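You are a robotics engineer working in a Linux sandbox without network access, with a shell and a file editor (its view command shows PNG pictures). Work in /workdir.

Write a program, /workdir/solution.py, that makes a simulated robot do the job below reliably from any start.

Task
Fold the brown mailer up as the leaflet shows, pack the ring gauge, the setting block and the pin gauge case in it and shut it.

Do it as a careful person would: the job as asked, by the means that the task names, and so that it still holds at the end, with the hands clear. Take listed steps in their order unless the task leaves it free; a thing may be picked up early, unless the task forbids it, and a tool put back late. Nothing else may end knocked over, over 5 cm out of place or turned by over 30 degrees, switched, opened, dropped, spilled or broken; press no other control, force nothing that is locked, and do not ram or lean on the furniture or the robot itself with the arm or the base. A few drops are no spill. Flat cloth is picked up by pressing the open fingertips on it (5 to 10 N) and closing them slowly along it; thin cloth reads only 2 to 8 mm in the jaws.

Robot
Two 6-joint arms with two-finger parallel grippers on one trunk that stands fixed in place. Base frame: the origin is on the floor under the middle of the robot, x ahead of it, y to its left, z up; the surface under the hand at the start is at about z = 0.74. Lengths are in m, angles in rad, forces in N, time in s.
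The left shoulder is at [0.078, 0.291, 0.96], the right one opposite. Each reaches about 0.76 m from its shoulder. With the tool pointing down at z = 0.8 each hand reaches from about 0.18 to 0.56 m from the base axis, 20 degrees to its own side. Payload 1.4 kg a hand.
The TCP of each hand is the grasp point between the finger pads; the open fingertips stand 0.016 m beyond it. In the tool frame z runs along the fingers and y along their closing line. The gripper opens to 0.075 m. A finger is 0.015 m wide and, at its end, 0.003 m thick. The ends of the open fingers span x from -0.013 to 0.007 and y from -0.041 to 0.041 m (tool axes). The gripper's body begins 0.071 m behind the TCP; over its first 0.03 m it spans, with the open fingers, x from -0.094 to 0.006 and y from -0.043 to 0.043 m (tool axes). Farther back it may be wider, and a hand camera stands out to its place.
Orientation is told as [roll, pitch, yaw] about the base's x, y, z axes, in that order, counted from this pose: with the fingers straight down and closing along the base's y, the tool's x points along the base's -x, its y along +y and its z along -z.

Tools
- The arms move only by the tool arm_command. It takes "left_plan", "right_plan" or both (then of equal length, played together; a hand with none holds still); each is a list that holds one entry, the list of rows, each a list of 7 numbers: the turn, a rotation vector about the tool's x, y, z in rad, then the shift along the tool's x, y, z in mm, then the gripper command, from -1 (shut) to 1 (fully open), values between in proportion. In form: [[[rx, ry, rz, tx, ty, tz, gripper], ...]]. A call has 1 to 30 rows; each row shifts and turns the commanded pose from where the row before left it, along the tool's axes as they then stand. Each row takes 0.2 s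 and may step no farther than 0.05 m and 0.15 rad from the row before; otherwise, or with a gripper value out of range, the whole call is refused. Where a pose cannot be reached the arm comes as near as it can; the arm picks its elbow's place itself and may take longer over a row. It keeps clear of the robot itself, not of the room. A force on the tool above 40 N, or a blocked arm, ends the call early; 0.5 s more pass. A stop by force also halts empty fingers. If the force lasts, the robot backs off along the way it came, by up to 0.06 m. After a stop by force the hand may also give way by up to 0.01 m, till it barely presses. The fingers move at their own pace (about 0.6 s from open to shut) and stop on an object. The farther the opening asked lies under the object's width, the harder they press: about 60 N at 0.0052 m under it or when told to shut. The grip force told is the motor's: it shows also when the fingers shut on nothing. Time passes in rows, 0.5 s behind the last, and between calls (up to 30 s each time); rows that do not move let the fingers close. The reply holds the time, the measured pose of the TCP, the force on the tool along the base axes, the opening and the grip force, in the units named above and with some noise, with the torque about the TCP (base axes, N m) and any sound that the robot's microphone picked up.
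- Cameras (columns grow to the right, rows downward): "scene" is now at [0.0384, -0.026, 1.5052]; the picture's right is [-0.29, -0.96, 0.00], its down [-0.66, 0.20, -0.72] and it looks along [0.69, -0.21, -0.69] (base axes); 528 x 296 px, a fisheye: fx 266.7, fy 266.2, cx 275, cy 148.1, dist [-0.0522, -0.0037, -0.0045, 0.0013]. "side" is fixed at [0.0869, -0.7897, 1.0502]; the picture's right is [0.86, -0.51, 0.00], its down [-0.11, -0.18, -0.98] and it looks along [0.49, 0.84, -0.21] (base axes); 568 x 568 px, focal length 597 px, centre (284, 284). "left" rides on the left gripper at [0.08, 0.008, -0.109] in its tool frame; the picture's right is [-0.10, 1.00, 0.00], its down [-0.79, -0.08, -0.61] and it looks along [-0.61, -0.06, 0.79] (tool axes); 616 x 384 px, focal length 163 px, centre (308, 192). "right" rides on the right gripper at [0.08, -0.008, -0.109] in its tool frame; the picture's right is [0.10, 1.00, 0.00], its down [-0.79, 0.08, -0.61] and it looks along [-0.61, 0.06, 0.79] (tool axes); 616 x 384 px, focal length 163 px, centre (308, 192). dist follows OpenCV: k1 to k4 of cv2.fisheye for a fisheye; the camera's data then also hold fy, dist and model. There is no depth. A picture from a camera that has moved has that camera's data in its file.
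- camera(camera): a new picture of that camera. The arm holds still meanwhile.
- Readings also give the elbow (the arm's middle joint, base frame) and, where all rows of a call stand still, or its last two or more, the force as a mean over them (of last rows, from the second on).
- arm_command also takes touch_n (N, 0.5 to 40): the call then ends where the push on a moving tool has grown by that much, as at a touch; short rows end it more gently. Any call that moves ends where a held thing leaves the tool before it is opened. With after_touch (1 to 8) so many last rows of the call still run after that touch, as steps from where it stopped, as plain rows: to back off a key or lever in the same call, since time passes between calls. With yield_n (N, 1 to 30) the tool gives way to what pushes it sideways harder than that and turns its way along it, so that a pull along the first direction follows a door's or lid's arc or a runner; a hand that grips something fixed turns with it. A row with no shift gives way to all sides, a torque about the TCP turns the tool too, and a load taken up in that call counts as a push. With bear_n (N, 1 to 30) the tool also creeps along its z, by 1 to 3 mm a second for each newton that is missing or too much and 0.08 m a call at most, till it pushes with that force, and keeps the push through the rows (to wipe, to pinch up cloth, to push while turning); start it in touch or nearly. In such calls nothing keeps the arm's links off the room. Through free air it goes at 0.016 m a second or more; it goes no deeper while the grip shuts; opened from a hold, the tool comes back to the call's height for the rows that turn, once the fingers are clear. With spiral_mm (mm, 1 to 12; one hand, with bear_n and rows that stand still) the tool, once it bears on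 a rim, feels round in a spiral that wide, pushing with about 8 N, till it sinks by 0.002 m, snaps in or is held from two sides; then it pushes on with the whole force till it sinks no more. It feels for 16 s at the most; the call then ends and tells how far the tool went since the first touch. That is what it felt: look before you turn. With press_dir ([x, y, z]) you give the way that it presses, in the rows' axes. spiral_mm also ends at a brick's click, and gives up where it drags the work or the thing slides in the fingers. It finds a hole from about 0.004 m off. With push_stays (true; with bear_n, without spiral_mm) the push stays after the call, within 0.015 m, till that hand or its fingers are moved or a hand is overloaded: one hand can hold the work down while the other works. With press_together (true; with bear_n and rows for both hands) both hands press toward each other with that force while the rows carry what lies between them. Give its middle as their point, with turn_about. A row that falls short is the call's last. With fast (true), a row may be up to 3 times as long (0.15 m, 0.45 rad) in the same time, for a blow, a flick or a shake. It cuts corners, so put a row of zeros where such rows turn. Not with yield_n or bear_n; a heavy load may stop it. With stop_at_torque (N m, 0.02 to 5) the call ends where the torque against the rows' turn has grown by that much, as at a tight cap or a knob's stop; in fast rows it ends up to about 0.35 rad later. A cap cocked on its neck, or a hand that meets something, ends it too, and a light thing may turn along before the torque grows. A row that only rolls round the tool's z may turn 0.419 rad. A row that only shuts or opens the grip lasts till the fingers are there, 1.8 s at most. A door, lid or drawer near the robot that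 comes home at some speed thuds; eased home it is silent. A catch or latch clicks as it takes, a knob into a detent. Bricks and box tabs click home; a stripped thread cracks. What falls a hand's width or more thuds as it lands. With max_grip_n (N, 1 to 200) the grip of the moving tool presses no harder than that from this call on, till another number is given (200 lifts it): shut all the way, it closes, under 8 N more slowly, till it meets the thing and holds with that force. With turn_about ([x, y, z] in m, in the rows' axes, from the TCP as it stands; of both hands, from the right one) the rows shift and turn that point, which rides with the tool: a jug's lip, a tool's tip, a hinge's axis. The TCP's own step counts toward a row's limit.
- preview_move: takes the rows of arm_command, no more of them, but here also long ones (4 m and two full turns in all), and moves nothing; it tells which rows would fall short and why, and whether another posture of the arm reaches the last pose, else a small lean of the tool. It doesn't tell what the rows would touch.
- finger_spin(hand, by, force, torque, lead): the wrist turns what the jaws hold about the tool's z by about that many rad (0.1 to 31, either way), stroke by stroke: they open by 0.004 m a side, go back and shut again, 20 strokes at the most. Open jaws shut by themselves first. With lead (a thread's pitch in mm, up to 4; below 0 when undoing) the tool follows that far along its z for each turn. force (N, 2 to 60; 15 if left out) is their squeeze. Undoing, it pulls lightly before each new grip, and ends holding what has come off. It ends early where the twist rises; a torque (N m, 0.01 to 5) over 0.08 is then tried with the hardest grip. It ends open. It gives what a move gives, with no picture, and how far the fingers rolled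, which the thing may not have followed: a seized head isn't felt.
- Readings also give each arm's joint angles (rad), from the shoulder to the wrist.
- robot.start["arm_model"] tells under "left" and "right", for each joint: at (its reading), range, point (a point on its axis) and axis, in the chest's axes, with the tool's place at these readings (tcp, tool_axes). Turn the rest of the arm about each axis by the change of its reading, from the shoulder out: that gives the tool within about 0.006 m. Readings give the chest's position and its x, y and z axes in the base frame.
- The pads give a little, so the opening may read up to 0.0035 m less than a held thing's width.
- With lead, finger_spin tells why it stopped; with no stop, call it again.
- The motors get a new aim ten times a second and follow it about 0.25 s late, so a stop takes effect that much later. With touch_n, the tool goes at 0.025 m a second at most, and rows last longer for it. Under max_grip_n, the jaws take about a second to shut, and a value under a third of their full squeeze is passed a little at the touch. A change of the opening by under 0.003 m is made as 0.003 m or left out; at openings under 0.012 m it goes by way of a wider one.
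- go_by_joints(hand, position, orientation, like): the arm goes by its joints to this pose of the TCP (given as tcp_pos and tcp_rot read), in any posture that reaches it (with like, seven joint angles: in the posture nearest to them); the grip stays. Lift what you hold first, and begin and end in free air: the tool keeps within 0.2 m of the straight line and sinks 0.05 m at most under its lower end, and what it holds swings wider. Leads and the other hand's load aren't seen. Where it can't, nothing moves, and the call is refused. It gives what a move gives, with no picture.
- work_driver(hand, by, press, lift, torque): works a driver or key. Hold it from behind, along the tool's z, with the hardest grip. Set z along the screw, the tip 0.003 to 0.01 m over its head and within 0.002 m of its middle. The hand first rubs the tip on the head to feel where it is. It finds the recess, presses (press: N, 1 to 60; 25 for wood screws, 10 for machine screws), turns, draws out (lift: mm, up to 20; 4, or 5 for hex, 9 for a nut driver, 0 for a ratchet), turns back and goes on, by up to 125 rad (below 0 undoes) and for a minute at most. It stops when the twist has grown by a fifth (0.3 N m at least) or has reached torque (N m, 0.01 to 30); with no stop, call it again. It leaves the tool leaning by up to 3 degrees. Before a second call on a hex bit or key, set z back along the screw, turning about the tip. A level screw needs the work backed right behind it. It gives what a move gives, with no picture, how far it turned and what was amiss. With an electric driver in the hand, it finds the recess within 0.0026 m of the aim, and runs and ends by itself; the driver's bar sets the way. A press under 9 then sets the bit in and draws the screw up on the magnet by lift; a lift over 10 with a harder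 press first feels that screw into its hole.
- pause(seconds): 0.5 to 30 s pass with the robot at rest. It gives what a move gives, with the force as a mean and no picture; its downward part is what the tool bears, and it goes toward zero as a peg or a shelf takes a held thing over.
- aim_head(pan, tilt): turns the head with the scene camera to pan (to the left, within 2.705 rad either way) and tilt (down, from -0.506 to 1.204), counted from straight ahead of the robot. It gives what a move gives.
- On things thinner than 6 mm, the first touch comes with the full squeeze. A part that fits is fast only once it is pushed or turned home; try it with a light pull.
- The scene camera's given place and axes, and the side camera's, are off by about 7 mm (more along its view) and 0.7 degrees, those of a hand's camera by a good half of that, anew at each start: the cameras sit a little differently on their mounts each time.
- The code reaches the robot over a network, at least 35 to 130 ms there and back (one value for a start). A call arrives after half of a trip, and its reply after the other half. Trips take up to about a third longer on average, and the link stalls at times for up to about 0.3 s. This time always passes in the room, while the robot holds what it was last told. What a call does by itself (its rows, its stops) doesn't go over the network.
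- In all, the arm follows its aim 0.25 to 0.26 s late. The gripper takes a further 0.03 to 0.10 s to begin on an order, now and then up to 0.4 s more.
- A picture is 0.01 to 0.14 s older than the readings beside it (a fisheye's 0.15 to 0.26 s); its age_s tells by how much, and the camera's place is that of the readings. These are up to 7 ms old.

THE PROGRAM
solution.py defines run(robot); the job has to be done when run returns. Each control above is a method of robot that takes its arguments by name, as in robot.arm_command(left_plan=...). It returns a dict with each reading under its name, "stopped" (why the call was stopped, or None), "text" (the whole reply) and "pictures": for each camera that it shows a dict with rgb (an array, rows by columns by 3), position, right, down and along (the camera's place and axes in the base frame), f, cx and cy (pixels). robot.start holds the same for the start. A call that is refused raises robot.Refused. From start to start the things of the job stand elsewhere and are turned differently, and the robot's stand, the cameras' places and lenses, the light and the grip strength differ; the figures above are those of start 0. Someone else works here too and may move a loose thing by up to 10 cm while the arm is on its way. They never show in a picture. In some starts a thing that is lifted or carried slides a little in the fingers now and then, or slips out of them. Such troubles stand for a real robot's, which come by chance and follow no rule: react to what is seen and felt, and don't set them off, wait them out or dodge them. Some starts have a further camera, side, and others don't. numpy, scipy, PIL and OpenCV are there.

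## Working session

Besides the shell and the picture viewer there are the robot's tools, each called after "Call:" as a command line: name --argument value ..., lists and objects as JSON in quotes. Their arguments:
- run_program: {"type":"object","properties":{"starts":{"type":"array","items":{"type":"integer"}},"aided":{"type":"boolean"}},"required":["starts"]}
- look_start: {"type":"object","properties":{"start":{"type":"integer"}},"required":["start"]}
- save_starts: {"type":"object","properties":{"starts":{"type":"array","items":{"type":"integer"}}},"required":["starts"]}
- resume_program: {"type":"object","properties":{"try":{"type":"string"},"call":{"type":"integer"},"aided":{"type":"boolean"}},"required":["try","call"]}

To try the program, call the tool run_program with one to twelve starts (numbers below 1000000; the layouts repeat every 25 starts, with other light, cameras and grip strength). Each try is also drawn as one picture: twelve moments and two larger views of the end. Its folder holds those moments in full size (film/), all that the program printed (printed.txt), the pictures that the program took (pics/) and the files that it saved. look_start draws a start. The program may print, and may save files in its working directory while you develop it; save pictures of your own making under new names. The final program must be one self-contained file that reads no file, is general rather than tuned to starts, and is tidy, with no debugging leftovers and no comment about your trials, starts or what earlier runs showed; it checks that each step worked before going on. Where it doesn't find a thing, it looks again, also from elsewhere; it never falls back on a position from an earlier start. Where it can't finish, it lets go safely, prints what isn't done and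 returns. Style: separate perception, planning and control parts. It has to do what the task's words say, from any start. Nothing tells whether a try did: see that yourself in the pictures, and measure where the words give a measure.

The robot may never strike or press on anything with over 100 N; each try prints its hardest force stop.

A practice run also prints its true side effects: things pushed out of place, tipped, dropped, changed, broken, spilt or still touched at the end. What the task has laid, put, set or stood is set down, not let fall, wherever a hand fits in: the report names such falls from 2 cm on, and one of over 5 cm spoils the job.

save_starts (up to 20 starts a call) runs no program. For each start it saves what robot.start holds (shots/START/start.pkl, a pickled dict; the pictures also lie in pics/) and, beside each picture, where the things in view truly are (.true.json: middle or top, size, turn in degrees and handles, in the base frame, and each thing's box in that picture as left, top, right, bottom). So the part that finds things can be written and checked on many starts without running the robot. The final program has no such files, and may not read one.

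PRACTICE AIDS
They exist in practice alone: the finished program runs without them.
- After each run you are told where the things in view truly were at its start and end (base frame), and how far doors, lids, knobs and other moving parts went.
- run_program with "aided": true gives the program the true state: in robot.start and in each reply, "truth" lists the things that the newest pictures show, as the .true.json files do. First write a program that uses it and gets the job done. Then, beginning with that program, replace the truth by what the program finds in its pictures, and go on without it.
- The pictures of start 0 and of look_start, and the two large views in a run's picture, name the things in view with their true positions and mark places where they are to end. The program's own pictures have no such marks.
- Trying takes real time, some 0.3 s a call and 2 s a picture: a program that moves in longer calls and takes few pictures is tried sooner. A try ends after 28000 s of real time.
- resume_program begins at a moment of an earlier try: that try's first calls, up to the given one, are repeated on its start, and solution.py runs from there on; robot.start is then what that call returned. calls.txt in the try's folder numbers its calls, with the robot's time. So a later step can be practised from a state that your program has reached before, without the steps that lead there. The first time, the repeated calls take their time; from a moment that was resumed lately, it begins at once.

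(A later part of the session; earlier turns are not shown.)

```bash
cd /workdir; cat src/e_control.py src/d_plan2.py
```

```text
# ----------------------------------------------------------------------------------------------------------------
# Control
# ----------------------------------------------------------------------------------------------------------------

JOINT_FRICTION = vec(0.3, 0.95, 0.75, 0.75, 0.6, 0.45)      # degrees that a joint trails its command
JOINT_STIFFNESS = vec(76, 76, 76, 11, 11.5, 10)             # N m per rad
ROW_SHIFT, ROW_TURN, CALL_ROWS = 49, 0.147, 30


class Dropped(Trouble):
    """What the hand carried has left it."""


class Arm:
    """Turns the true poses wanted of one hand into rows for its soft, slightly misread joints."""

    def __init__(self, hand, calibration, reply):
        self.hand, self.calibration = hand, calibration
        self.contact = FINGERTIP
        self.restart(reply, 1000 * reply[hand + '_width'])

    @property
    def offsets(self):
        return self.calibration.offsets[self.hand]

    def true_tcp(self, reply):
        return forward(self.hand, read_joints(reply, self.hand) + self.offsets)

    def restart(self, reply, width):
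        """Takes the measured pose as the commanded one, as the robot does after a stop."""
        tcp = self.true_tcp(reply)
        self.command = read_tcp(reply, self.hand)
        self.aim = Way(tcp.point(FINGERTIP), tcp.R, width)
        self.lead = np.zeros(6)

    def give(self, q, force):
        """How far the joints give under a force at the point of contact."""
        if not force.any():
            return np.zeros(6)
        tip = forward(self.hand, q).point(self.contact)
        levers = [(forward(self.hand, q + 0.01 * e).point(self.contact) - tip) / np.radians(0.01) for e in np.eye(6)]
        return np.degrees(np.array(levers) @ force / 1000 / JOINT_STIFFNESS)

    def row(self, way):
        q = way.joints(self.hand)[0]
        self.lead = np.clip(self.lead + 2 * (q - self.aim.joints(self.hand)[0]), -JOINT_FRICTION, JOINT_FRICTION)
        step = self.command.inverse().then(forward(self.hand, q - self.offsets + self.lead + self.give(q, way.force)))
        spin = Rotation.from_matrix(step.R).as_rotvec()
        part = 1 / max(1, np.linalg.norm(step.p) / ROW_SHIFT, np.linalg.norm(spin) / ROW_TURN)
        self.command, self.aim = self.command.then(nudge(part * np.r_[step.p, np.degrees(spin)])), way
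        return [float(v) for v in (*(part * spin), *(part * step.p), np.clip(2 * way.width / OPEN - 1, -1, 1))]


class Hands:
    """Moves both hands along waypoints in the table frame."""

    def __init__(self, robot, calibration):
        self.robot, self.reply = robot, robot.start
        self.arms = {hand: Arm(hand, calibration, self.reply) for hand in SIDE}
        self.carrying = False
        self.clicks = 0

    def aim(self, hand):
        return self.arms[hand].aim

    def tip(self, hand):
        return self.arms[hand].true_tcp(self.reply).point(FINGERTIP)

    def tips(self):
        return {hand: self.tip(hand) for hand in SIDE}

    def width(self, hand):
        return 1000 * self.reply[hand + '_width']

    def grips(self, hand, width):
        return abs(self.width(hand) + 1 - width) < 5 and self.reply[hand + '_grip_force'] > 10

    def sample(self, goals, step):
        """Splits a list of goals, each with a waypoint for every moving hand, into steps of one row."""
        last = {hand: self.aim(hand) for hand in goals[0]}
        path = []
        for goal in goals:
            count = 1
            for hand in goal:
                a, b = last[hand], goal[hand]
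                spin = np.degrees(Rotation.from_matrix(a.R.T @ b.R).magnitude())
                count = max(count, np.linalg.norm(b.tip - a.tip) / step, spin / min(6, 2 + step / 4),
                            np.linalg.norm(b.force - a.force) / 3, abs(b.width - a.width) / step / 2)
            count = int(np.ceil(count - 1e-6))
            path += [{hand: last[hand].toward(goal[hand], (i + 1) / count) for hand in goal} for i in range(count)]
            last = goal
        return path

    def move(self, ways, step=30, grip=None):
        """Passes the waypoints of one or both hands together, at most step mm a row."""
        path = self.sample([dict(zip(ways, goal)) for goal in zip(*ways.values())], step)
        holding = {hand: self.aim(hand) for hand in SIDE if hand not in ways and self.aim(hand).force.any()}
        while path:
            done = self.play(path[:CALL_ROWS], {'max_grip_n': grip} if grip else {})
            if any(not self.aim(hand).force.any() for hand in holding):
                self.play(self.sample([holding], 10)[:CALL_ROWS], {})
            path = path[done:] and self.sample(path[done:], step)

    def play(self, path, options):
        """Makes one call and tells how many of its rows are done. A stop slackens both arms."""
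        plans = {hand + '_plan': [[self.arms[hand].row(point[hand]) for point in path]] for hand in path[0]}
        self.reply = self.robot.arm_command(**plans, **options)
        self.clicks += self.reply['text'].count('click')
        stopped = self.reply['stopped'] or ('out of reach' if 'out of reach' in self.reply['text'] else '')
        if not stopped:
            return len(path)
        row = re.search(r'row (\d+)', stopped)
        done = int(row.group(1)) if row else len(path)
        for hand in SIDE:
            self.restart(hand, path[done - 1].get(hand, self.aim(hand)).width)
        if 'left the tool' not in stopped:
            raise Trouble('a move fell short: ' + stopped)
        if self.carrying:
            raise Dropped('a gauge slipped out of the fingers')
        return done

    def restart(self, hand, width):
        """Commands the pose that a hand is in, since a stop leaves its command unknown."""
        reply = self.reply
        self.arms[hand].restart(reply, width)
        with suppress(self.robot.Refused):
            self.reply = self.robot.go_by_joints(hand=hand, position=list(reply[hand + '_tcp_pos']),
                                                 orientation=list(reply[hand + '_tcp_rot']), like=list(reply[hand + '_joint angles']))

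    def follow(self, ways, step, axes=(1, 1, 1)):
        """Like move, but adds to each waypoint what the tip missed the ones before by."""
        bias = {hand: np.zeros(3) for hand in ways}
        for goal in zip(*ways.values()):
            self.move({hand: [way.shifted(*bias[hand])] for hand, way in zip(ways, goal)}, step)
            for hand, way in zip(ways, goal):
                bias[hand] += 0.8 * (way.tip - self.tip(hand)) * axes
                bias[hand] /= max(1, np.linalg.norm(bias[hand]) / 22)

    def perform(self, hand, frame, strokes):
        """Plays strokes that are told for the left hand in a frame."""
        for stroke in strokes:
            self.move({hand: [way.for_hand(hand).out_of(frame) for way in stroke.ways]}, stroke.step, stroke.grip)
            if stroke.stray and np.linalg.norm(self.tip(hand) - self.aim(hand).tip) > stroke.stray:
                raise Trouble('the finger slipped off the card')

    def back_off(self, hand):
        """Stops pressing, opens a little and draws the fingers out the way they point."""
        arm = self.arms[hand]
        arm.contact, tcp = FINGERTIP, arm.true_tcp(self.reply)
        here = Way(tcp.point(FINGERTIP), tcp.R, min(self.width(hand) + 12, OPEN))
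        self.move({hand: [here.opened(arm.aim.width), here]}, 8, 200)
        if here.tip[2] < 120:
            away = here.shifted(*(-45 * tcp.R[:, 2]))
            self.move({hand: [away, away.shifted(0, 0, max(0, 120 - away.tip[2]))]}, 12)


# ----------------------------------------------------------------------------------------------------------------
# Planning: taking, moving and packing the gauges, in the table frame
# ----------------------------------------------------------------------------------------------------------------

PACKING_LEAN = 24       # the lean at which the hand fits into the open box
SLOTS = {'setting block': -4, 'ring gauge': 47, 'pin gauge case': -50}

# way is the waypoint at the gauge, with open jaws; shift is how far from its middle the gauge is taken.
Grasp = namedtuple('Grasp', 'hand way lean shift')


def grasp_way(name, place, heading, lean, shift=0):
    axes = turn(2, heading) @ attitude(180, 0, lean)
    tip = vec(*place[:2], 4 + PAD * abs(sin(lean))) - shift * vec(cos(heading), sin(heading), 0)
    return Way(tip, axes, min(GAUGES[name].width + 30, OPEN))


def hover(way, distance):
    return way.shifted(*(distance * (UP - way.R[:, 2]) / 2))


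class Surroundings(namedtuple('Surroundings', 'bench box angles gauges')):
    """What the hands have to keep clear of."""

    def room(self, hand, way):
        """How far a waypoint is from the arm's limits and from obstacles, in degrees or mm."""
        q, margin = way.joints(hand)
        if margin < 0:
            return margin
        corners = [frame.point(solid.corners) for frame, solid in robot_solids(hand, q, way.width, True)]
        points = np.vstack([(c[:, None] + c).reshape(-1, 3) / 2 for c in corners[:5]] + corners[6:])
        high = points[points[:, 2] > 25]
        frames = panel_frames(self.box, self.angles)
        mailer = min(panel.solid.distance(frames[name].local(high)).min() for name, panel in PANELS.items())
        board = np.maximum((self.bench.far - points[:, 0]) * cos(30) + points[:, 2] * sin(30),
                           np.abs(points[:, 1] - self.bench.left + 600) - 225)
        return min(margin, BEAM.distance(points).min() + 5, mailer, board.min() + 10, self.bench.left + 15 - points[:, 1].max())

    def finger_room(self, name, way):
        fingers = way.tip + np.outer([-1, 1], way.R[:, 1]) * (way.width / 2 + 2)
        return min([GAUGES[other].solid.distance(frame.local(fingers * [1, 1, 0] + 8 * UP)).min() + 3
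                    for other, frame in self.gauges.items() if other != name] + [99])

    def grasp(self, name, leans):
        """The best way to take a gauge with one of these leans, or None."""
        gauge, frame = GAUGES[name], self.gauges[name]
        long = gauge.length > gauge.width
        headings = flat_pose(frame)[2] + np.arange(0, 360, 180 if long else 20)
        options = []
        for hand, heading, lean, shift in product(SIDE, headings, leans, {0, long * (len(leans) > 1) * 0.3 * gauge.length}):
            way = grasp_way(name, frame.p, heading, lean, shift)
            if way.joints(hand)[1] > 3:
                room = min(self.room(hand, way), self.room(hand, hover(way, 60)), self.finger_room(name, way))
                cost = abs(lean - 12) / 10 + shift / 5 + (1 - cos(heading)) * 2 + 10 * (SIDE[hand] * self.box.local(frame.p)[1] < 0)
                options.append((min(room, 20) - cost, room, Grasp(hand, way, lean, shift)))
        options = [option for option in options if option[1] > 4]
        return max(options, key=lambda option: option[0])[2] if options else None

    def parking_way(self, name, grasp, in_the_way):
        """Where to set a held gauge down so that it is out of the way and easy to take again."""
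        bench, hand = self.bench, grasp.hand
        places = table_grid(max(bench.near + 70, 330), bench.far - 50, bench.right + 100, bench.left - 70, 20).reshape(-1, 3)
        free = ~in_the_way(name, places, 20) & (SIDE[hand] * self.box.local(places)[:, 1] > 0)
        for other, frame in self.gauges.items():
            free &= (other == name) | (np.linalg.norm(places - frame.p, axis=1) > 100)
        places = places[free]
        for place in places[np.argsort(np.linalg.norm(places - self.gauges[name].p, axis=1))]:
            heading = atan2(*(place - shoulder(hand))[1::-1])
            ways = [grasp_way(name, place, heading, lean, grasp.shift) for lean in (grasp.lean, PACKING_LEAN)]
            if all(self.room(hand, hover(way, distance)) > 12 for way in ways for distance in (0, 60)):
                return ways[0]
        raise Trouble(f'there is no free place for the {name}')


def folding_space(box, places):
    """A test for places on the table that the blank or the hands pass while the mailer is folded."""
    first, _, last = places
    path = [flat_frame(*pose) for pose in np.linspace(flat_pose(box), flat_pose(first), 5)]
    zones = [(first, rectangle(140, 290, 0, 260)), (last, rectangle(-140, 140, -305, 305))]
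    zones += [(frame, rectangle(-65, 65, -260, 260)) for frame in places]

    def in_the_way(name, points, margin=0):
        distances = [blank_distance(frame.local(points)) for frame in path]
        distances += [Solid.prism(zone, -999, 999).distance(frame.local(points)) for frame, zone in zones]
        return np.min(distances, 0) < GAUGES[name].length / 2 + 8 + margin
    return in_the_way


def slot_way(name, box):
    """The waypoint at which a held gauge lies in its place in the box."""
    y = SLOTS[name]
    return way((0, y, 4 + PAD * sin(PACKING_LEAN) + CARD), (180, -y / 8, PACKING_LEAN), GAUGES[name].width - 10).out_of(box)
```

```bash
cd /workdir; cat src/f_job.py; cat dev/hooks.py; cat dev/b.sh dev/l.sh dev/py.sh
```

```text
# ----------------------------------------------------------------------------------------------------------------
# The job
# ----------------------------------------------------------------------------------------------------------------

TABLE = flat_frame(0, 0, 0)
HEAD_TILT = 1.1
TRIES = 5


class Job:
    """Does the steps in their order, looks after each, and repeats one that did not work."""

    def __init__(self, robot):
        self.robot, self.calibration = robot, Calibration()
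        self.hands = Hands(robot, self.calibration)
        self.box = self.bench = self.places = self.held = self.lid = None
        self.angles, self.gauges = dict(FLAT), {}

    def steps(self):
        return [('find the mailer', self.survey),
                ('clear the gauges out of the way', self.clear_table),
                ('raise the back wall', self.raise_back),
                ('raise the front wall', self.raise_front),
                ('crease the back wall', self.crease_back),
                ('fold the left ears in', lambda: self.fold_ears('left')),
                ('fold the right ears in', lambda: self.fold_ears('right')),
                ('stand the end walls upright', self.stand_end_walls),
                ('bend the lid out of the way', self.bend_lid_back),
                ('lock the left side wall', lambda: self.roll_side('left')),
                ('lock the right side wall', lambda: self.roll_side('right')),
                *((f'pack the {name}', lambda name=name: self.pack(name)) for name in GAUGES),
                ('fold the wings in', self.fold_wings),
                ('shut the lid', self.shut_lid)]

    # --- looking

    def picture(self, camera):
        reply = self.robot.camera(camera=camera)
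        return self.calibration.correct(Picture(camera, reply['pictures'][camera], {**self.hands.reply, **reply}))

    def look(self, expected=None):
        """Measures the box frame, and the folds that expected names, each with its likely angle and its range."""
        expected = expected or {}
        pictures = [self.picture(camera) for camera in ('scene', *(SIDE if expected else ()))]
        self.angles.update({name: likely for name, (likely, _, _) in expected.items()})
        self.box, self.angles = track_mailer(pictures, self.box, self.angles, {n: e[1:] for n, e in expected.items()})

    def gauge_picture(self, camera, name):
        """A picture in which the mailer and the other gauges count as hidden."""
        picture, frames = self.picture(camera), panel_frames(self.box, self.angles)
        picture.robot += [(frames[part], panel.solid) for part, panel in PANELS.items()]
        picture.robot += [(frame, GAUGES[other].margin) for other, frame in self.gauges.items() if other != name]
        return picture

    def locate(self, name):
        """Seeks a gauge all over the bench: with the head and both hands, from two postures."""
        area = self.bench.near - 40, self.bench.far + 60, self.bench.right - 60, self.bench.left - 20
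        for posture in (PARK, LOOK_OUT):
            self.both(TABLE, [posture])
            for camera in ('scene', *SIDE):
                found = find_gauge(self.gauge_picture(camera, name), name, area, 0.5)
                if found:
                    self.gauges[name] = found
                    return
        raise Trouble(f'the {name} is nowhere to be seen')

    # --- acting

    def do(self, hand, strokes):
        self.hands.perform(hand, self.box, strokes)

    def both(self, frame, ways, step=30):
        self.hands.move({hand: [way.for_hand(hand).out_of(frame) for way in ways] for hand in SIDE}, step)

    def each(self, ways, step):
        """Moves both hands together, each through its own waypoints in the box frame."""
        self.hands.move({hand: [way.for_hand(hand).out_of(self.box) for way in ways[hand]] for hand in SIDE}, step)

    def in_box(self, hand):
        """A hand's waypoint in the box frame, told for the left hand."""
        return self.hands.aim(hand).out_of(self.box.inverse()).for_hand(hand)

    def hold(self, hand, where):
        """Holds the mailer down with one hand, unless that hand does so already."""
        if self.held != (hand, where):
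            self.let_go()
            self.held = hand, where
            clamps = {'ears': plan_ear_clamp, 'wall': plan_wall_clamp}
            self.do(hand, clamps[where]() if where in clamps else plan_hold(HOLDS[where]))

    def let_go(self):
        if self.held:
            (hand, where), self.held = self.held, None
            self.do(hand, (plan_release if where in HOLDS else plan_unclamp)(self.in_box(hand)))
            self.look()

    def recover(self):
        """Takes both hands off the work after a move that went wrong."""
        self.held, self.hands.carrying = None, False
        for hand in SIDE:
            with suppress(Trouble):
                self.hands.back_off(hand)
        for hand in SIDE:
            with suppress(Trouble):
                self.do(hand, [Stroke(30, [STANDBY])])

    def insist(self, action, expected, done):
        """Repeats an action until the pictures show what it is meant to do."""
        for _ in range(TRIES):
            try:
                action()
            except Trouble as trouble:
                print('Trying again:', trouble)
                self.recover()
            self.look(expected)
            if done():
                return
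        raise Trouble(f'{TRIES} tries did not do it' + ''.join(f', {name} at {self.angles[name]:.0f}' for name in expected))

    def drag_to(self, goal):
        def there(slack=1.4):
            return (np.abs(flat_pose(self.box) - flat_pose(goal)) < slack * vec(5, 9, 2)).all()

        def drag():
            free = DRAG_HOLD.pressing(0, 0, 0)
            self.both(self.box, [free.shifted(0, 0, 90), free.shifted(0, 0, 5)])
            self.both(self.box, [DRAG_HOLD], 5)
            for _ in range(8):
                before = self.hands.tips()
                self.hands.move(drag_leg({hand: self.hands.aim(hand) for hand in SIDE}, before, self.box, goal), 5)
                self.box = carried_along(self.box, before, self.hands.tips())
                self.look()
                if there(1):
                    break
            resting = {hand: self.hands.aim(hand)._replace(tip=tip, force=NO_FORCE) for hand, tip in self.hands.tips().items()}
            self.hands.move({hand: [resting[hand].shifted(0, 0, z) for z in (0, 8, 40, 90)] for hand in SIDE}, 12)
            self.both(self.box, [STANDBY])
        if not there():
            self.let_go()
            self.insist(drag, {}, there)

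    # --- getting ready

    def survey(self):
        """Finds the blank and the bench, and calibrates both arms against the blank's outline."""
        self.robot.aim_head(pan=0, tilt=HEAD_TILT)
        for posture in (PARK, LOOK_OUT):
            self.both(TABLE, [posture])
            overview = self.picture('scene')
            self.box = find_blank(overview)
            if self.box:
                break
        else:
            raise Trouble('the blank is nowhere to be seen')
        self.box = self.calibration.learn(overview, self.box)
        self.bench = find_bench(overview, self.box)
        above = flat_frame(np.clip(self.box.p[0], 345, 390), work_places(self.bench)[0].p[1], 0)
        for hand in SIDE:
            for view in CALIBRATION_WAYS:
                self.hands.perform(hand, above, [Stroke(30, [view] * 2)])
                self.box = self.calibration.learn(self.picture(hand), self.box)
            self.hands.perform(hand, TABLE, [Stroke(30, [PARK])])
            if sum(picture.camera == hand for picture, _, _ in self.calibration.sights) < 5:
                raise Trouble(f'the {hand} camera did not make out the blank')
        self.bench = find_bench(self.picture('scene'), self.box)
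        self.places = work_places(self.bench)

    def clear_table(self):
        for name in reversed(GAUGES):
            self.locate(name)
        in_the_way = folding_space(self.box, self.places)
        for name in GAUGES:
            for _ in range(TRIES):
                if not in_the_way(name, self.gauges[name].p) or not self.shift_gauge(name, in_the_way):
                    break
        self.both(self.box, [STANDBY])
        self.look()

    # --- folding the tray

    def raise_back(self):
        def lift_wing():
            self.hold('right', 'lid')
            self.do('left', plan_wing_lift(self.angles['left wing']))

        def lift_back():
            if self.angles['left wing'] < 12:
                self.insist(lift_wing, {'left wing': (24, 0, 45)}, lambda: self.angles['left wing'] >= 12)
            self.hold('right', 'base against the back' if self.box.p[0] > 295 else 'base near the beam')
            self.do('left', plan_back_lift())

        def bend_back():
            self.hold('right', 'side')
            self.do('left', plan_back_crease(self.angles['back'], False))
        self.drag_to(self.places[0])
        self.insist(lift_back, {'back': (45, 0, 70), 'lid': (0, -10, 40), 'left wing': (24, 0, 45)}, lambda: self.angles['back'] > 22)
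        self.insist(bend_back, {'back': (62, 30, 85), 'lid': (0, -10, 40)}, lambda: self.angles['back'] > 45)

    def raise_front(self):
        def lift():
            self.let_go()
            self.look({'back': (52, 25, 80)})
            back, hold = self.angles['back'], HOLDS['base against the front']
            self.do('right', plan_front_wait())
            self.do('left', plan_rock(back, self.angles['front']))
            self.do('right', [Stroke(5, [under_front(24)])])
            self.do('left', [Stroke(5, [on_lid(back + 8)])] + plan_hold(hold)[:1])
            self.held = 'left', 'base against the front'
            self.each({'left': [hold], 'right': [under_front(24, inward=4, lift=3.5)]}, 10)
            self.do('right', plan_front_lift())

        def crease():
            self.hold('right', 'side')
            self.do('left', plan_front_crease(self.angles['front']))
        self.drag_to(self.places[1])
        self.insist(lift, {'front': (40, 0, 70)}, lambda: self.angles['front'] > 22)
        self.drag_to(self.places[2])
        self.insist(crease, {'front': (70, 20, 100)}, lambda: self.angles['front'] > 55)

    def crease_back(self):
        def crease():
            self.hold('right', 'side')
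            self.do('left', plan_back_crease(self.angles['back'], True))
        self.insist(crease, {'back': (80, 40, 105), 'lid': (0, -10, 40)}, lambda: self.angles['back'] > 62)

    def fold_ears(self, hand):
        for end, wall in ((1, 'back'), (-1, 'front')):
            def fold():
                self.hold(OTHER[hand], 'side')
                self.do(hand, plan_ear(end))
            ear = f'{hand} {wall} ear'
            self.insist(fold, {wall: (70, 40, 100), ear: (92, 0, 130)}, lambda: self.angles[ear] > 75)

    def stand_end_walls(self):
        def stand():
            self.hold('left', 'side')
            self.do('right', plan_back_upright() + plan_front_upright())
            self.held = None
            self.do('right', plan_ear_clamp())
            self.do('left', plan_release(self.in_box('left')))
            self.held = 'right', 'ears'
        walls = {'front': (90, 55, 100), 'back': (90, 55, 100)}
        self.insist(stand, walls, lambda: min(self.angles[wall] for wall in walls) > 83)

    def bend_lid_back(self):
        def bend():
            if self.angles['left wing'] > 10:
                self.do('left', plan_lid_push(142, 125, 110))
            self.do('left', plan_lid_push(60, 140, 130))
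        self.insist(bend, {'lid': (-15, -40, 20), 'left wing': (2, -25, 40)},
                    lambda: self.angles['lid'] < -6 and self.angles['left wing'] < 14)

    def roll_side(self, hand):
        outer, ridge, inner = (f'{hand} {part}' for part in ('outer', 'ridge', 'inner'))

        def curl():
            self.do(hand, plan_curl(min(self.angles[ridge] + self.angles[inner], 20)))

        def roll():
            self.hands.clicks = 0
            self.do(hand, plan_roll())
            self.hands.arms[hand].contact = RIDGE_CONTACT
            self.do(hand, plan_ridge_press())
            for force in range(14, 36, 2):
                if self.hands.clicks < 2:
                    self.do(hand, [Stroke(3, [on_ridge(17, 0, force)] * 2)])
            self.do(hand, plan_ridge_release())
            self.hands.arms[hand].contact = FINGERTIP
        if hand == 'right':
            self.do('left', plan_wall_clamp())
            self.do('right', plan_unclamp(self.in_box('right')))
            self.held = 'left', 'wall'
        self.insist(curl, {ridge: (20, 0, 60), inner: (16, 0, 60)}, lambda: self.angles[ridge] + self.angles[inner] > 20)
        self.insist(roll, {outer: (90, 0, 95), ridge: (90, 0, 100), inner: (90, 0, 120)}, lambda: self.hands.clicks >= 2)

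    # --- packing

    def surroundings(self):
        return Surroundings(self.bench, self.box, self.angles, self.gauges)

    def take(self, name, leans):
        """Grips a gauge and lifts it a little. Gives the grasp, or None if the gauge cannot be reached so."""
        for _ in range(2 * TRIES):
            grasp = self.surroundings().grasp(name, leans)
            if not grasp:
                return None
            hand, at = grasp.hand, grasp.way
            self.hands.move({hand: [hover(at, 130), hover(at, 60)]})
            x, y, _ = self.gauges[name].p
            seen = find_gauge(self.gauge_picture(hand, name), name, (x - 30, x + 30, y - 30, y + 30), 0.45)
            if seen:
                self.gauges[name] = seen
                again = self.surroundings().grasp(name, leans)
                if not again or again.hand != hand or np.trace(again.way.R.T @ at.R) < 2.8:
                    self.hands.move({hand: [hover(at, 130)]})
                    continue
                grasp, at = again, again.way
                shut = GAUGES[name].width - 10
                self.hands.follow({hand: [hover(at, 30), at.shifted(0, 0, 6), at]}, 10)
                down = self.hands.aim(hand)
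                self.hands.move({hand: [down.opened(shut + 10)] + [down.opened(shut)] * 3 + [down.opened(shut).shifted(0, 0, 12)]}, 5)
                if self.hands.grips(hand, GAUGES[name].width):
                    self.hands.carrying = True
                    return grasp
                self.hands.move({hand: [down.opened(shut), down]}, 6)
            self.hands.move({hand: [hover(at, 130)]})
            self.locate(name)
        raise Trouble(f'the {name} could not be gripped')

    def set_down(self, name, hand, at, heights, gap):
        """Lowers a held gauge until it bears on what is under it, and opens the jaws by a gap."""
        at = at.opened(GAUGES[name].width - 10)
        self.hands.follow({hand: [at.shifted(0, 0, z) for z in heights]}, 10)
        down = self.hands.aim(hand).shifted(0, 0, -heights[-1])
        self.hands.move({hand: [down.pressing(0, 0, -3)]}, 3)
        self.hands.carrying = False
        free = down.opened(GAUGES[name].width + gap)._replace(tip=self.hands.tip(hand) + UP)
        self.hands.move({hand: [down, free, free]}, 3)
        self.hands.move({hand: [free.shifted(0, 0, 25), free.shifted(0, 0, 105)]}, 10)

    def shift_gauge(self, name, in_the_way):
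        """Moves a gauge, low over the table, to a free place within easy reach. Tells whether it could be reached."""
        grasp = self.take(name, (-12, 0, 12, PACKING_LEAN, 36, 46))
        if grasp:
            try:
                at = self.surroundings().parking_way(name, grasp, in_the_way)
                held = self.hands.aim(grasp.hand)
                self.hands.move({grasp.hand: [held.shifted(0, 0, 20), at.opened(held.width).shifted(0, 0, 35)]}, 15)
                self.set_down(name, grasp.hand, at, (20, 5), 24)
            except Dropped as trouble:
                print('Trying again:', trouble)
                self.hands.carrying = False
                self.hands.back_off(grasp.hand)
            self.locate(name)
        return grasp is not None

    def pack(self, name):
        self.let_go()
        for _ in range(TRIES):
            self.locate(name)
            grasp = self.take(name, (PACKING_LEAN,))
            if not grasp:
                if not self.shift_gauge(name, folding_space(self.box, [self.box] * 3)):
                    raise Trouble(f'the {name} is out of reach')
                continue
            hand, at = grasp.hand, slot_way(name, self.box)
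            beside = at.shifted(*(self.box.R[:, 1] * (SIDE[hand] * 200 - SLOTS[name])))
            try:
                self.hands.move({hand: [self.hands.aim(hand).shifted(0, 0, 20), beside.shifted(0, 0, 30),
                                        beside.shifted(0, 0, 100), at.shifted(0, 0, 100)]}, 20)
                self.set_down(name, hand, at, (85, 50, 18, 5), 6)
            except Dropped as trouble:
                print('Trying again:', trouble)
                self.hands.carrying = False
                self.hands.back_off(hand)
                continue
            seen = find_gauge(self.picture(hand), name, (at.tip[0] - 25, at.tip[0] + 25, at.tip[1] - 20, at.tip[1] + 20), 0.3, CARD)
            self.hands.move({hand: [beside.shifted(0, 0, 110).opened(60)]})
            del self.gauges[name]
            print(name, seen and self.box.local(seen.p).round())
            return
        raise Trouble(f'the {name} could not be packed')

    # --- shutting

    def fold_wing(self, hand, lid):
        """Folds a wing while the other hand, which holds the lid, pushes back."""
        self.do(hand, plan_wing_approach(lid))
        ways, holder = [way.for_hand(hand).out_of(self.box) for way in wing_fold_ways(lid)], self.hands.aim(OTHER[hand])
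        self.hands.move({hand: ways, OTHER[hand]: [holder.pressing(*(holder.force - 0.6 * way.force)) for way in ways]}, 6)

    def fold_wings(self):
        self.both(self.box, [STANDBY])
        self.look({'lid': (-12, -35, 10), 'tuck': (0, -20, 30)})
        self.lid = lid = np.clip(self.angles['lid'], -14, -6)
        self.do('right', plan_tuck_clamp(lid))
        self.fold_wing('left', lid)
        self.do('left', [Stroke(4, [bearing(wing_way(lid, 180), 14)])])
        self.do('right', plan_tuck_unclamp(lid))
        self.fold_wing('right', lid)
        self.do('right', plan_wing_release(lid))
        self.look({'lid': (lid, -25, 10), 'left wing': (175, 170, 178), 'right wing': (98, 40, 130)})

    def shut_lid(self):
        lid = self.lid
        self.do('right', plan_tuck_fold(lid))
        self.do('left', plan_wing_release(lid))
        self.look({'lid': (lid, -25, 10), 'tuck': (110, 60, 130), 'left wing': (98, 40, 130)})
        self.do('right', plan_shut(lid))
        self.look({'lid': (90, 20, 95), 'tuck': (90, 40, 120)})
        if self.angles['lid'] < 85:
            raise Trouble('the lid does not stay shut')


def run(robot):
    job = Job(robot)
    steps = job.steps()
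    for number, (name, step) in enumerate(steps):
        try:
            step()
        except (Trouble, robot.Refused) as trouble:
            print(f'Could not {name}: {trouble}. Not done:', '; '.join(name for name, _ in steps[number:]))
            job.recover()
            return
    print('The mailer is folded, packed and shut.')


# ---- development hooks (never part of the final program) ----
import pickle, glob, os, sys, time, traceback
LOG = open('log.txt', 'w')
def say(*a): print(*a, file=LOG, flush=True)
TRUE = {'front wall': 'front', 'back wall': 'back', 'lid': 'lid', 'tuck flap': 'tuck'}
SHORT = {'front': 'F', 'back': 'B', 'lid': 'Lid', 'tuck': 'T'}
for _s in SIDE:
    for _t, _n, _k in [('front ear', 'front ear', 'fe'), ('back ear', 'back ear', 'be'), ('outer wall', 'outer', 'o'), ('wall top', 'ridge', 't'), ('inner wall', 'inner', 'i'), ('lid wing', 'wing', 'w')]:
        TRUE[f'{_s} {_t}'] = f'{_s} {_n}'; SHORT[f'{_s} {_n}'] = _s[0].upper() + _k
def things(tr): return tr['things'] if isinstance(tr, dict) else tr
def ints(v): return '(' + ' '.join('%.0f' % (x + 0.0) for x in np.round(v) + 0.0) + ')'
def enc(v):
    if isinstance(v, tuple) and hasattr(v, '_fields'): return ('@', type(v).__name__, [enc(x) for x in v])
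    if isinstance(v, dict): return {k: enc(x) for k, x in v.items()}
    if isinstance(v, (list, tuple)): return type(v)(enc(x) for x in v)
    return v
def dec(v):
    if isinstance(v, tuple) and len(v) == 3 and isinstance(v[0], str) and v[0] == '@': return globals()[v[1]](*[dec(x) for x in v[2]])
    if isinstance(v, dict): return {k: dec(x) for k, x in v.items()}
    if isinstance(v, (list, tuple)): return type(v)(dec(x) for x in v)
    return v
def fields(o, skip): return {k: enc(v) for k, v in o.__dict__.items() if k not in skip and not callable(v)}

class Spy:
    def __init__(s, robot):
        s.robot, s.start, s.Refused = robot, robot.start, robot.Refused
        s.n = 0; s.ang = {}; s.when = {}; s.true = None; s.items = {}; s.G = None; s.shown = {}; s.pics = []; s.job = None; s.z = (0, 0)
        s.see(robot.start)
    def pose(s): return flat_pose((s.G or TABLE).then(flat_frame(*s.true)))
    def item(s, name):
        t = s.items[name]; return (s.G or TABLE).then(Frame(to_table(t['centre']) - [0, 0, 8], turn(2, t['yaw'])))
    def see(s, r):
        if not r.get('truth'): return ''
        T = {t['name']: t for t in things(r['truth'])}; out = []
        for n, k in TRUE.items():
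            if 'brown mailer ' + n in T: s.ang[k] = T['brown mailer ' + n]['now']; s.when[k] = s.n
        s.items.update({n: T[n] for n in GAUGES if n in T})
        m = T.get('brown mailer'); now = {SHORT[k]: '%.0f' % (round(v) + 0.0) for k, v in s.ang.items()}
        if m:
            s.true = vec(m['centre'][0] * 1000, m['centre'][1] * 1000, (m['yaw'] + 180) % 180 - 90)
            now['box'] = ints(s.pose()) + ('' if m['tilt'] < 1 else 't%.0f' % m['tilt'])
        now.update({n.split()[0]: ints([*s.item(n).p, t['yaw'], t['tilt']]) for n, t in s.items.items()})
        out = ['%s=%s' % (k, v) for k, v in now.items() if s.shown.get(k, '0') != v]; s.shown = now
        return '   >> ' + ' '.join(out) if out else ''
    def __getattr__(s, name):
        def call(**k):
            try: r = getattr(s.robot, name)(**k)
            except s.Refused as e: say('!! refused', name, e); raise
            finally: s.n += 1
            news = s.see(r); s.last = r
            if name == 'arm_command':
                line = ''
                for h in SIDE:
                    if h + '_plan' in k:
                        A = s.job.hands.arms[h]; box = s.job.box or TABLE; tip = A.true_tcp(r).point(FINGERTIP)
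                        tilt = np.degrees(Rotation.from_matrix(box.R.T @ A.true_tcp(r).R @ A.aim.R.T @ box.R).as_rotvec())
                        line += ' | %s%d %s e%s F%s w%.0f' % (h[0], len(k[h + '_plan'][0]), ints(box.local(A.aim.tip)), ints((tip - A.aim.tip) @ box.R), ints(r[h + '_wrist_force']), 1000 * r[h + '_width']) + (' a' + ints(tilt) if np.abs(tilt).max() > 2.5 else '')
                say('#%d' % s.n + line + news)
                odd = [l for l in r['text'].split('\n') if l and not l.startswith(('time', 'left_', 'right_', 'chest', 'head pan', 'left joints', 'right joints', 'truth', 'stops so far'))]
                if odd or r['stopped']: say('!! #%d' % s.n, [o[:140] for o in odd])
            elif name == 'camera':
                if news: say('#%d pic %s' % (s.n, k['camera']) + news)
                s.pics.append(dict(n=s.n, cam=k['camera'], pic=r['pictures'][k['camera']], reply={a: b for a, b in {**s.job.hands.reply, **r}.items() if a != 'pictures'}))
            return r
        return call

class DevJob(Job):
    def __init__(s, robot):
        super().__init__(robot); robot.job = s; s.looks = []
    def survey(s):
        super().survey(); spy = s.robot
        if spy.true is not None: spy.G = s.box.then(flat_frame(*spy.true).inverse())
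        say('* blank', ints(flat_pose(s.box)), 'bench', ints(s.bench), 'places', *[ints(flat_pose(p)) for p in s.places], 'offsets', *[ints(o) for o in s.calibration.offsets.values()])
    def look(s, expected=None, **k):
        spy = s.robot; before = dict(box=enc(s.box), angles=dict(s.angles), expected=expected, first=len(spy.pics), kw=k); t = time.time()
        result = super().look(expected, **k); line = '* look #%d %.0fs' % (spy.n, time.time() - t)
        if spy.true is not None:
            line += ' box %s err%s' % (ints(spy.pose()), ints(flat_pose(s.box) - spy.pose()))
            line += ''.join(' %s=%.0f/%s' % (SHORT[n], s.angles[n], '%.0f' % spy.ang.get(n, 0) + '?' * (spy.when.get(n, 0) < spy.n - 2)) for n in FLAT if n in (expected or {}) or abs(s.angles[n] - spy.ang.get(n, 0)) > 8)
            s.looks.append(dict(before, last=len(spy.pics), pose=spy.pose(), true=dict(spy.ang), fresh=[n for n in FLAT if spy.when.get(n, 0) >= spy.n - 2], n=spy.n, step=s.step_name, items={n: enc(spy.item(n)) for n in spy.items}))
            if USE_TRUTH: s.box = flat_frame(*spy.pose()); s.angles.update({n: a for n, a in spy.ang.items() if spy.when[n] >= spy.n - 2})
        else: line += ' box %s' % ints(flat_pose(s.box)) + ''.join(' %s=%.0f' % (SHORT[n], s.angles[n]) for n in expected or {})
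        say(line); return result
    def locate(s, name, *a, **k):
        result = super().locate(name, *a, **k); spy = s.robot
        if name in spy.items and name in s.gauges: say('* locate', name, ints(flat_pose(s.gauges[name])), 'err', ints((flat_pose(s.gauges[name]) - flat_pose(spy.item(name)) + [0, 0, 90]) % [1e9, 1e9, 180] * [0, 0, 1] - [0, 0, 90] + (s.gauges[name].p - spy.item(name).p) * [1, 1, 0]))
        return result
    def state(s):
        spy = s.robot
        return dict(job=fields(s, ('robot', 'calibration', 'hands', 'looks')), cal=fields(s.calibration, ('sights',)), hands=fields(s.hands, ('robot', 'reply', 'arms')),
                    arms={h: fields(A, ('calibration',)) for h, A in s.hands.arms.items()}, spy=fields(spy, ('robot', 'start', 'Refused', 'pics', 'job', 'last')),
                    time=s.hands.reply['time'], q=np.r_[s.hands.reply['left_joint angles'], s.hands.reply['right_joint angles']])
    def restore(s, st):
        s.__dict__.update(dec(st['job'])); s.calibration.__dict__.update(dec(st['cal'])); s.hands.__dict__.update(dec(st['hands'])); s.robot.__dict__.update(dec(st['spy']))
        for h, A in s.hands.arms.items(): A.__dict__.update(dec(st['arms'][h]))

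_print = print
def print(*a, **k):
    _print(*a, **k)
    if 'file' not in k: say('* PRINT', *a)

def run(robot):
    spy = Spy(robot); job = DevJob(spy); states = []; first = 0; t0 = time.time()
    if robot.start['time'] > 0:
        q = np.r_[robot.start['left_joint angles'], robot.start['right_joint angles']]
        for f in sorted(glob.glob('/workdir/runs/*/marks.pkl'))[::-1]:
            found = [st for st in pickle.load(open(f, 'rb')) if abs((st['time'] or robot.start['time']) - robot.start['time']) < 15 and np.abs(st['q'] - q).max() < 0.004]
            if found: job.restore(found[-1]); first = [n for n, _ in job.steps()].index(found[-1]['done']) + 1; say('* restored', f, first); break
        else: raise RuntimeError('no state')
    try:
        for name, step in [('experiment', lambda: experiment(job))] if 'experiment' in globals() else job.steps()[first:]:
            job.step_name = name; say('* == %s (resume at %d; %.0f s real)' % (name, spy.n, time.time() - t0))
            try: step()
            except (Trouble, robot.Refused) as trouble:
                print(f'Could not {name}: {trouble}'); job.picture('scene'); job.give_up() if hasattr(job, 'give_up') else job.recover(); return
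            states.append(dict(job.state(), done=name))
            if name == STOP_AFTER: break
        print('DONE')
    except Exception: say('* CRASH', traceback.format_exc()); raise
    finally:
        say('* end', spy.n, ' '.join('%s=%.0f' % (SHORT[k], v) for k, v in spy.ang.items()))
        pickle.dump(states, open('marks.pkl', 'wb'))
        pickle.dump(dict(pics=spy.pics, looks=job.looks, cal=fields(job.calibration, ('sights',))), open('looks.pkl', 'wb'))
#!/bin/bash
# b.sh final | b.sh TRUTH(0/1) ["stop after step"] [experiment file]
cd /workdir; export LC_ALL=C
if [ "$1" = final ]; then cat src/*.py > solution.py; else (cat src/*.py; echo "USE_TRUTH, STOP_AFTER = $1, '$2'"; cat dev/hooks.py $3) > solution.py; fi
python3 -c "import ast;ast.parse(open('/workdir/solution.py').read())"; wc -l solution.py
#!/bin/bash
# l.sh RUN START [from to]: brief log, or all lines of calls from..to
d=$(ls -d /workdir/runs/$1_start$2)
if [ -z "$3" ]; then grep -E '^(\*|!!)' $d/log.txt | cut -c1-220; else awk -v a=$3 -v b=$4 '{ if (match($0,/^#[0-9]+/)) n=substr($0,2,RLENGTH-1)+0; if (n>=a && n<=b) print }' $d/log.txt | cut -c1-260; fi
#!/bin/bash
cd /workdir/dev; PYTHONPATH=/workdir/dev:$PYTHONPATH python3 "$@"
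```

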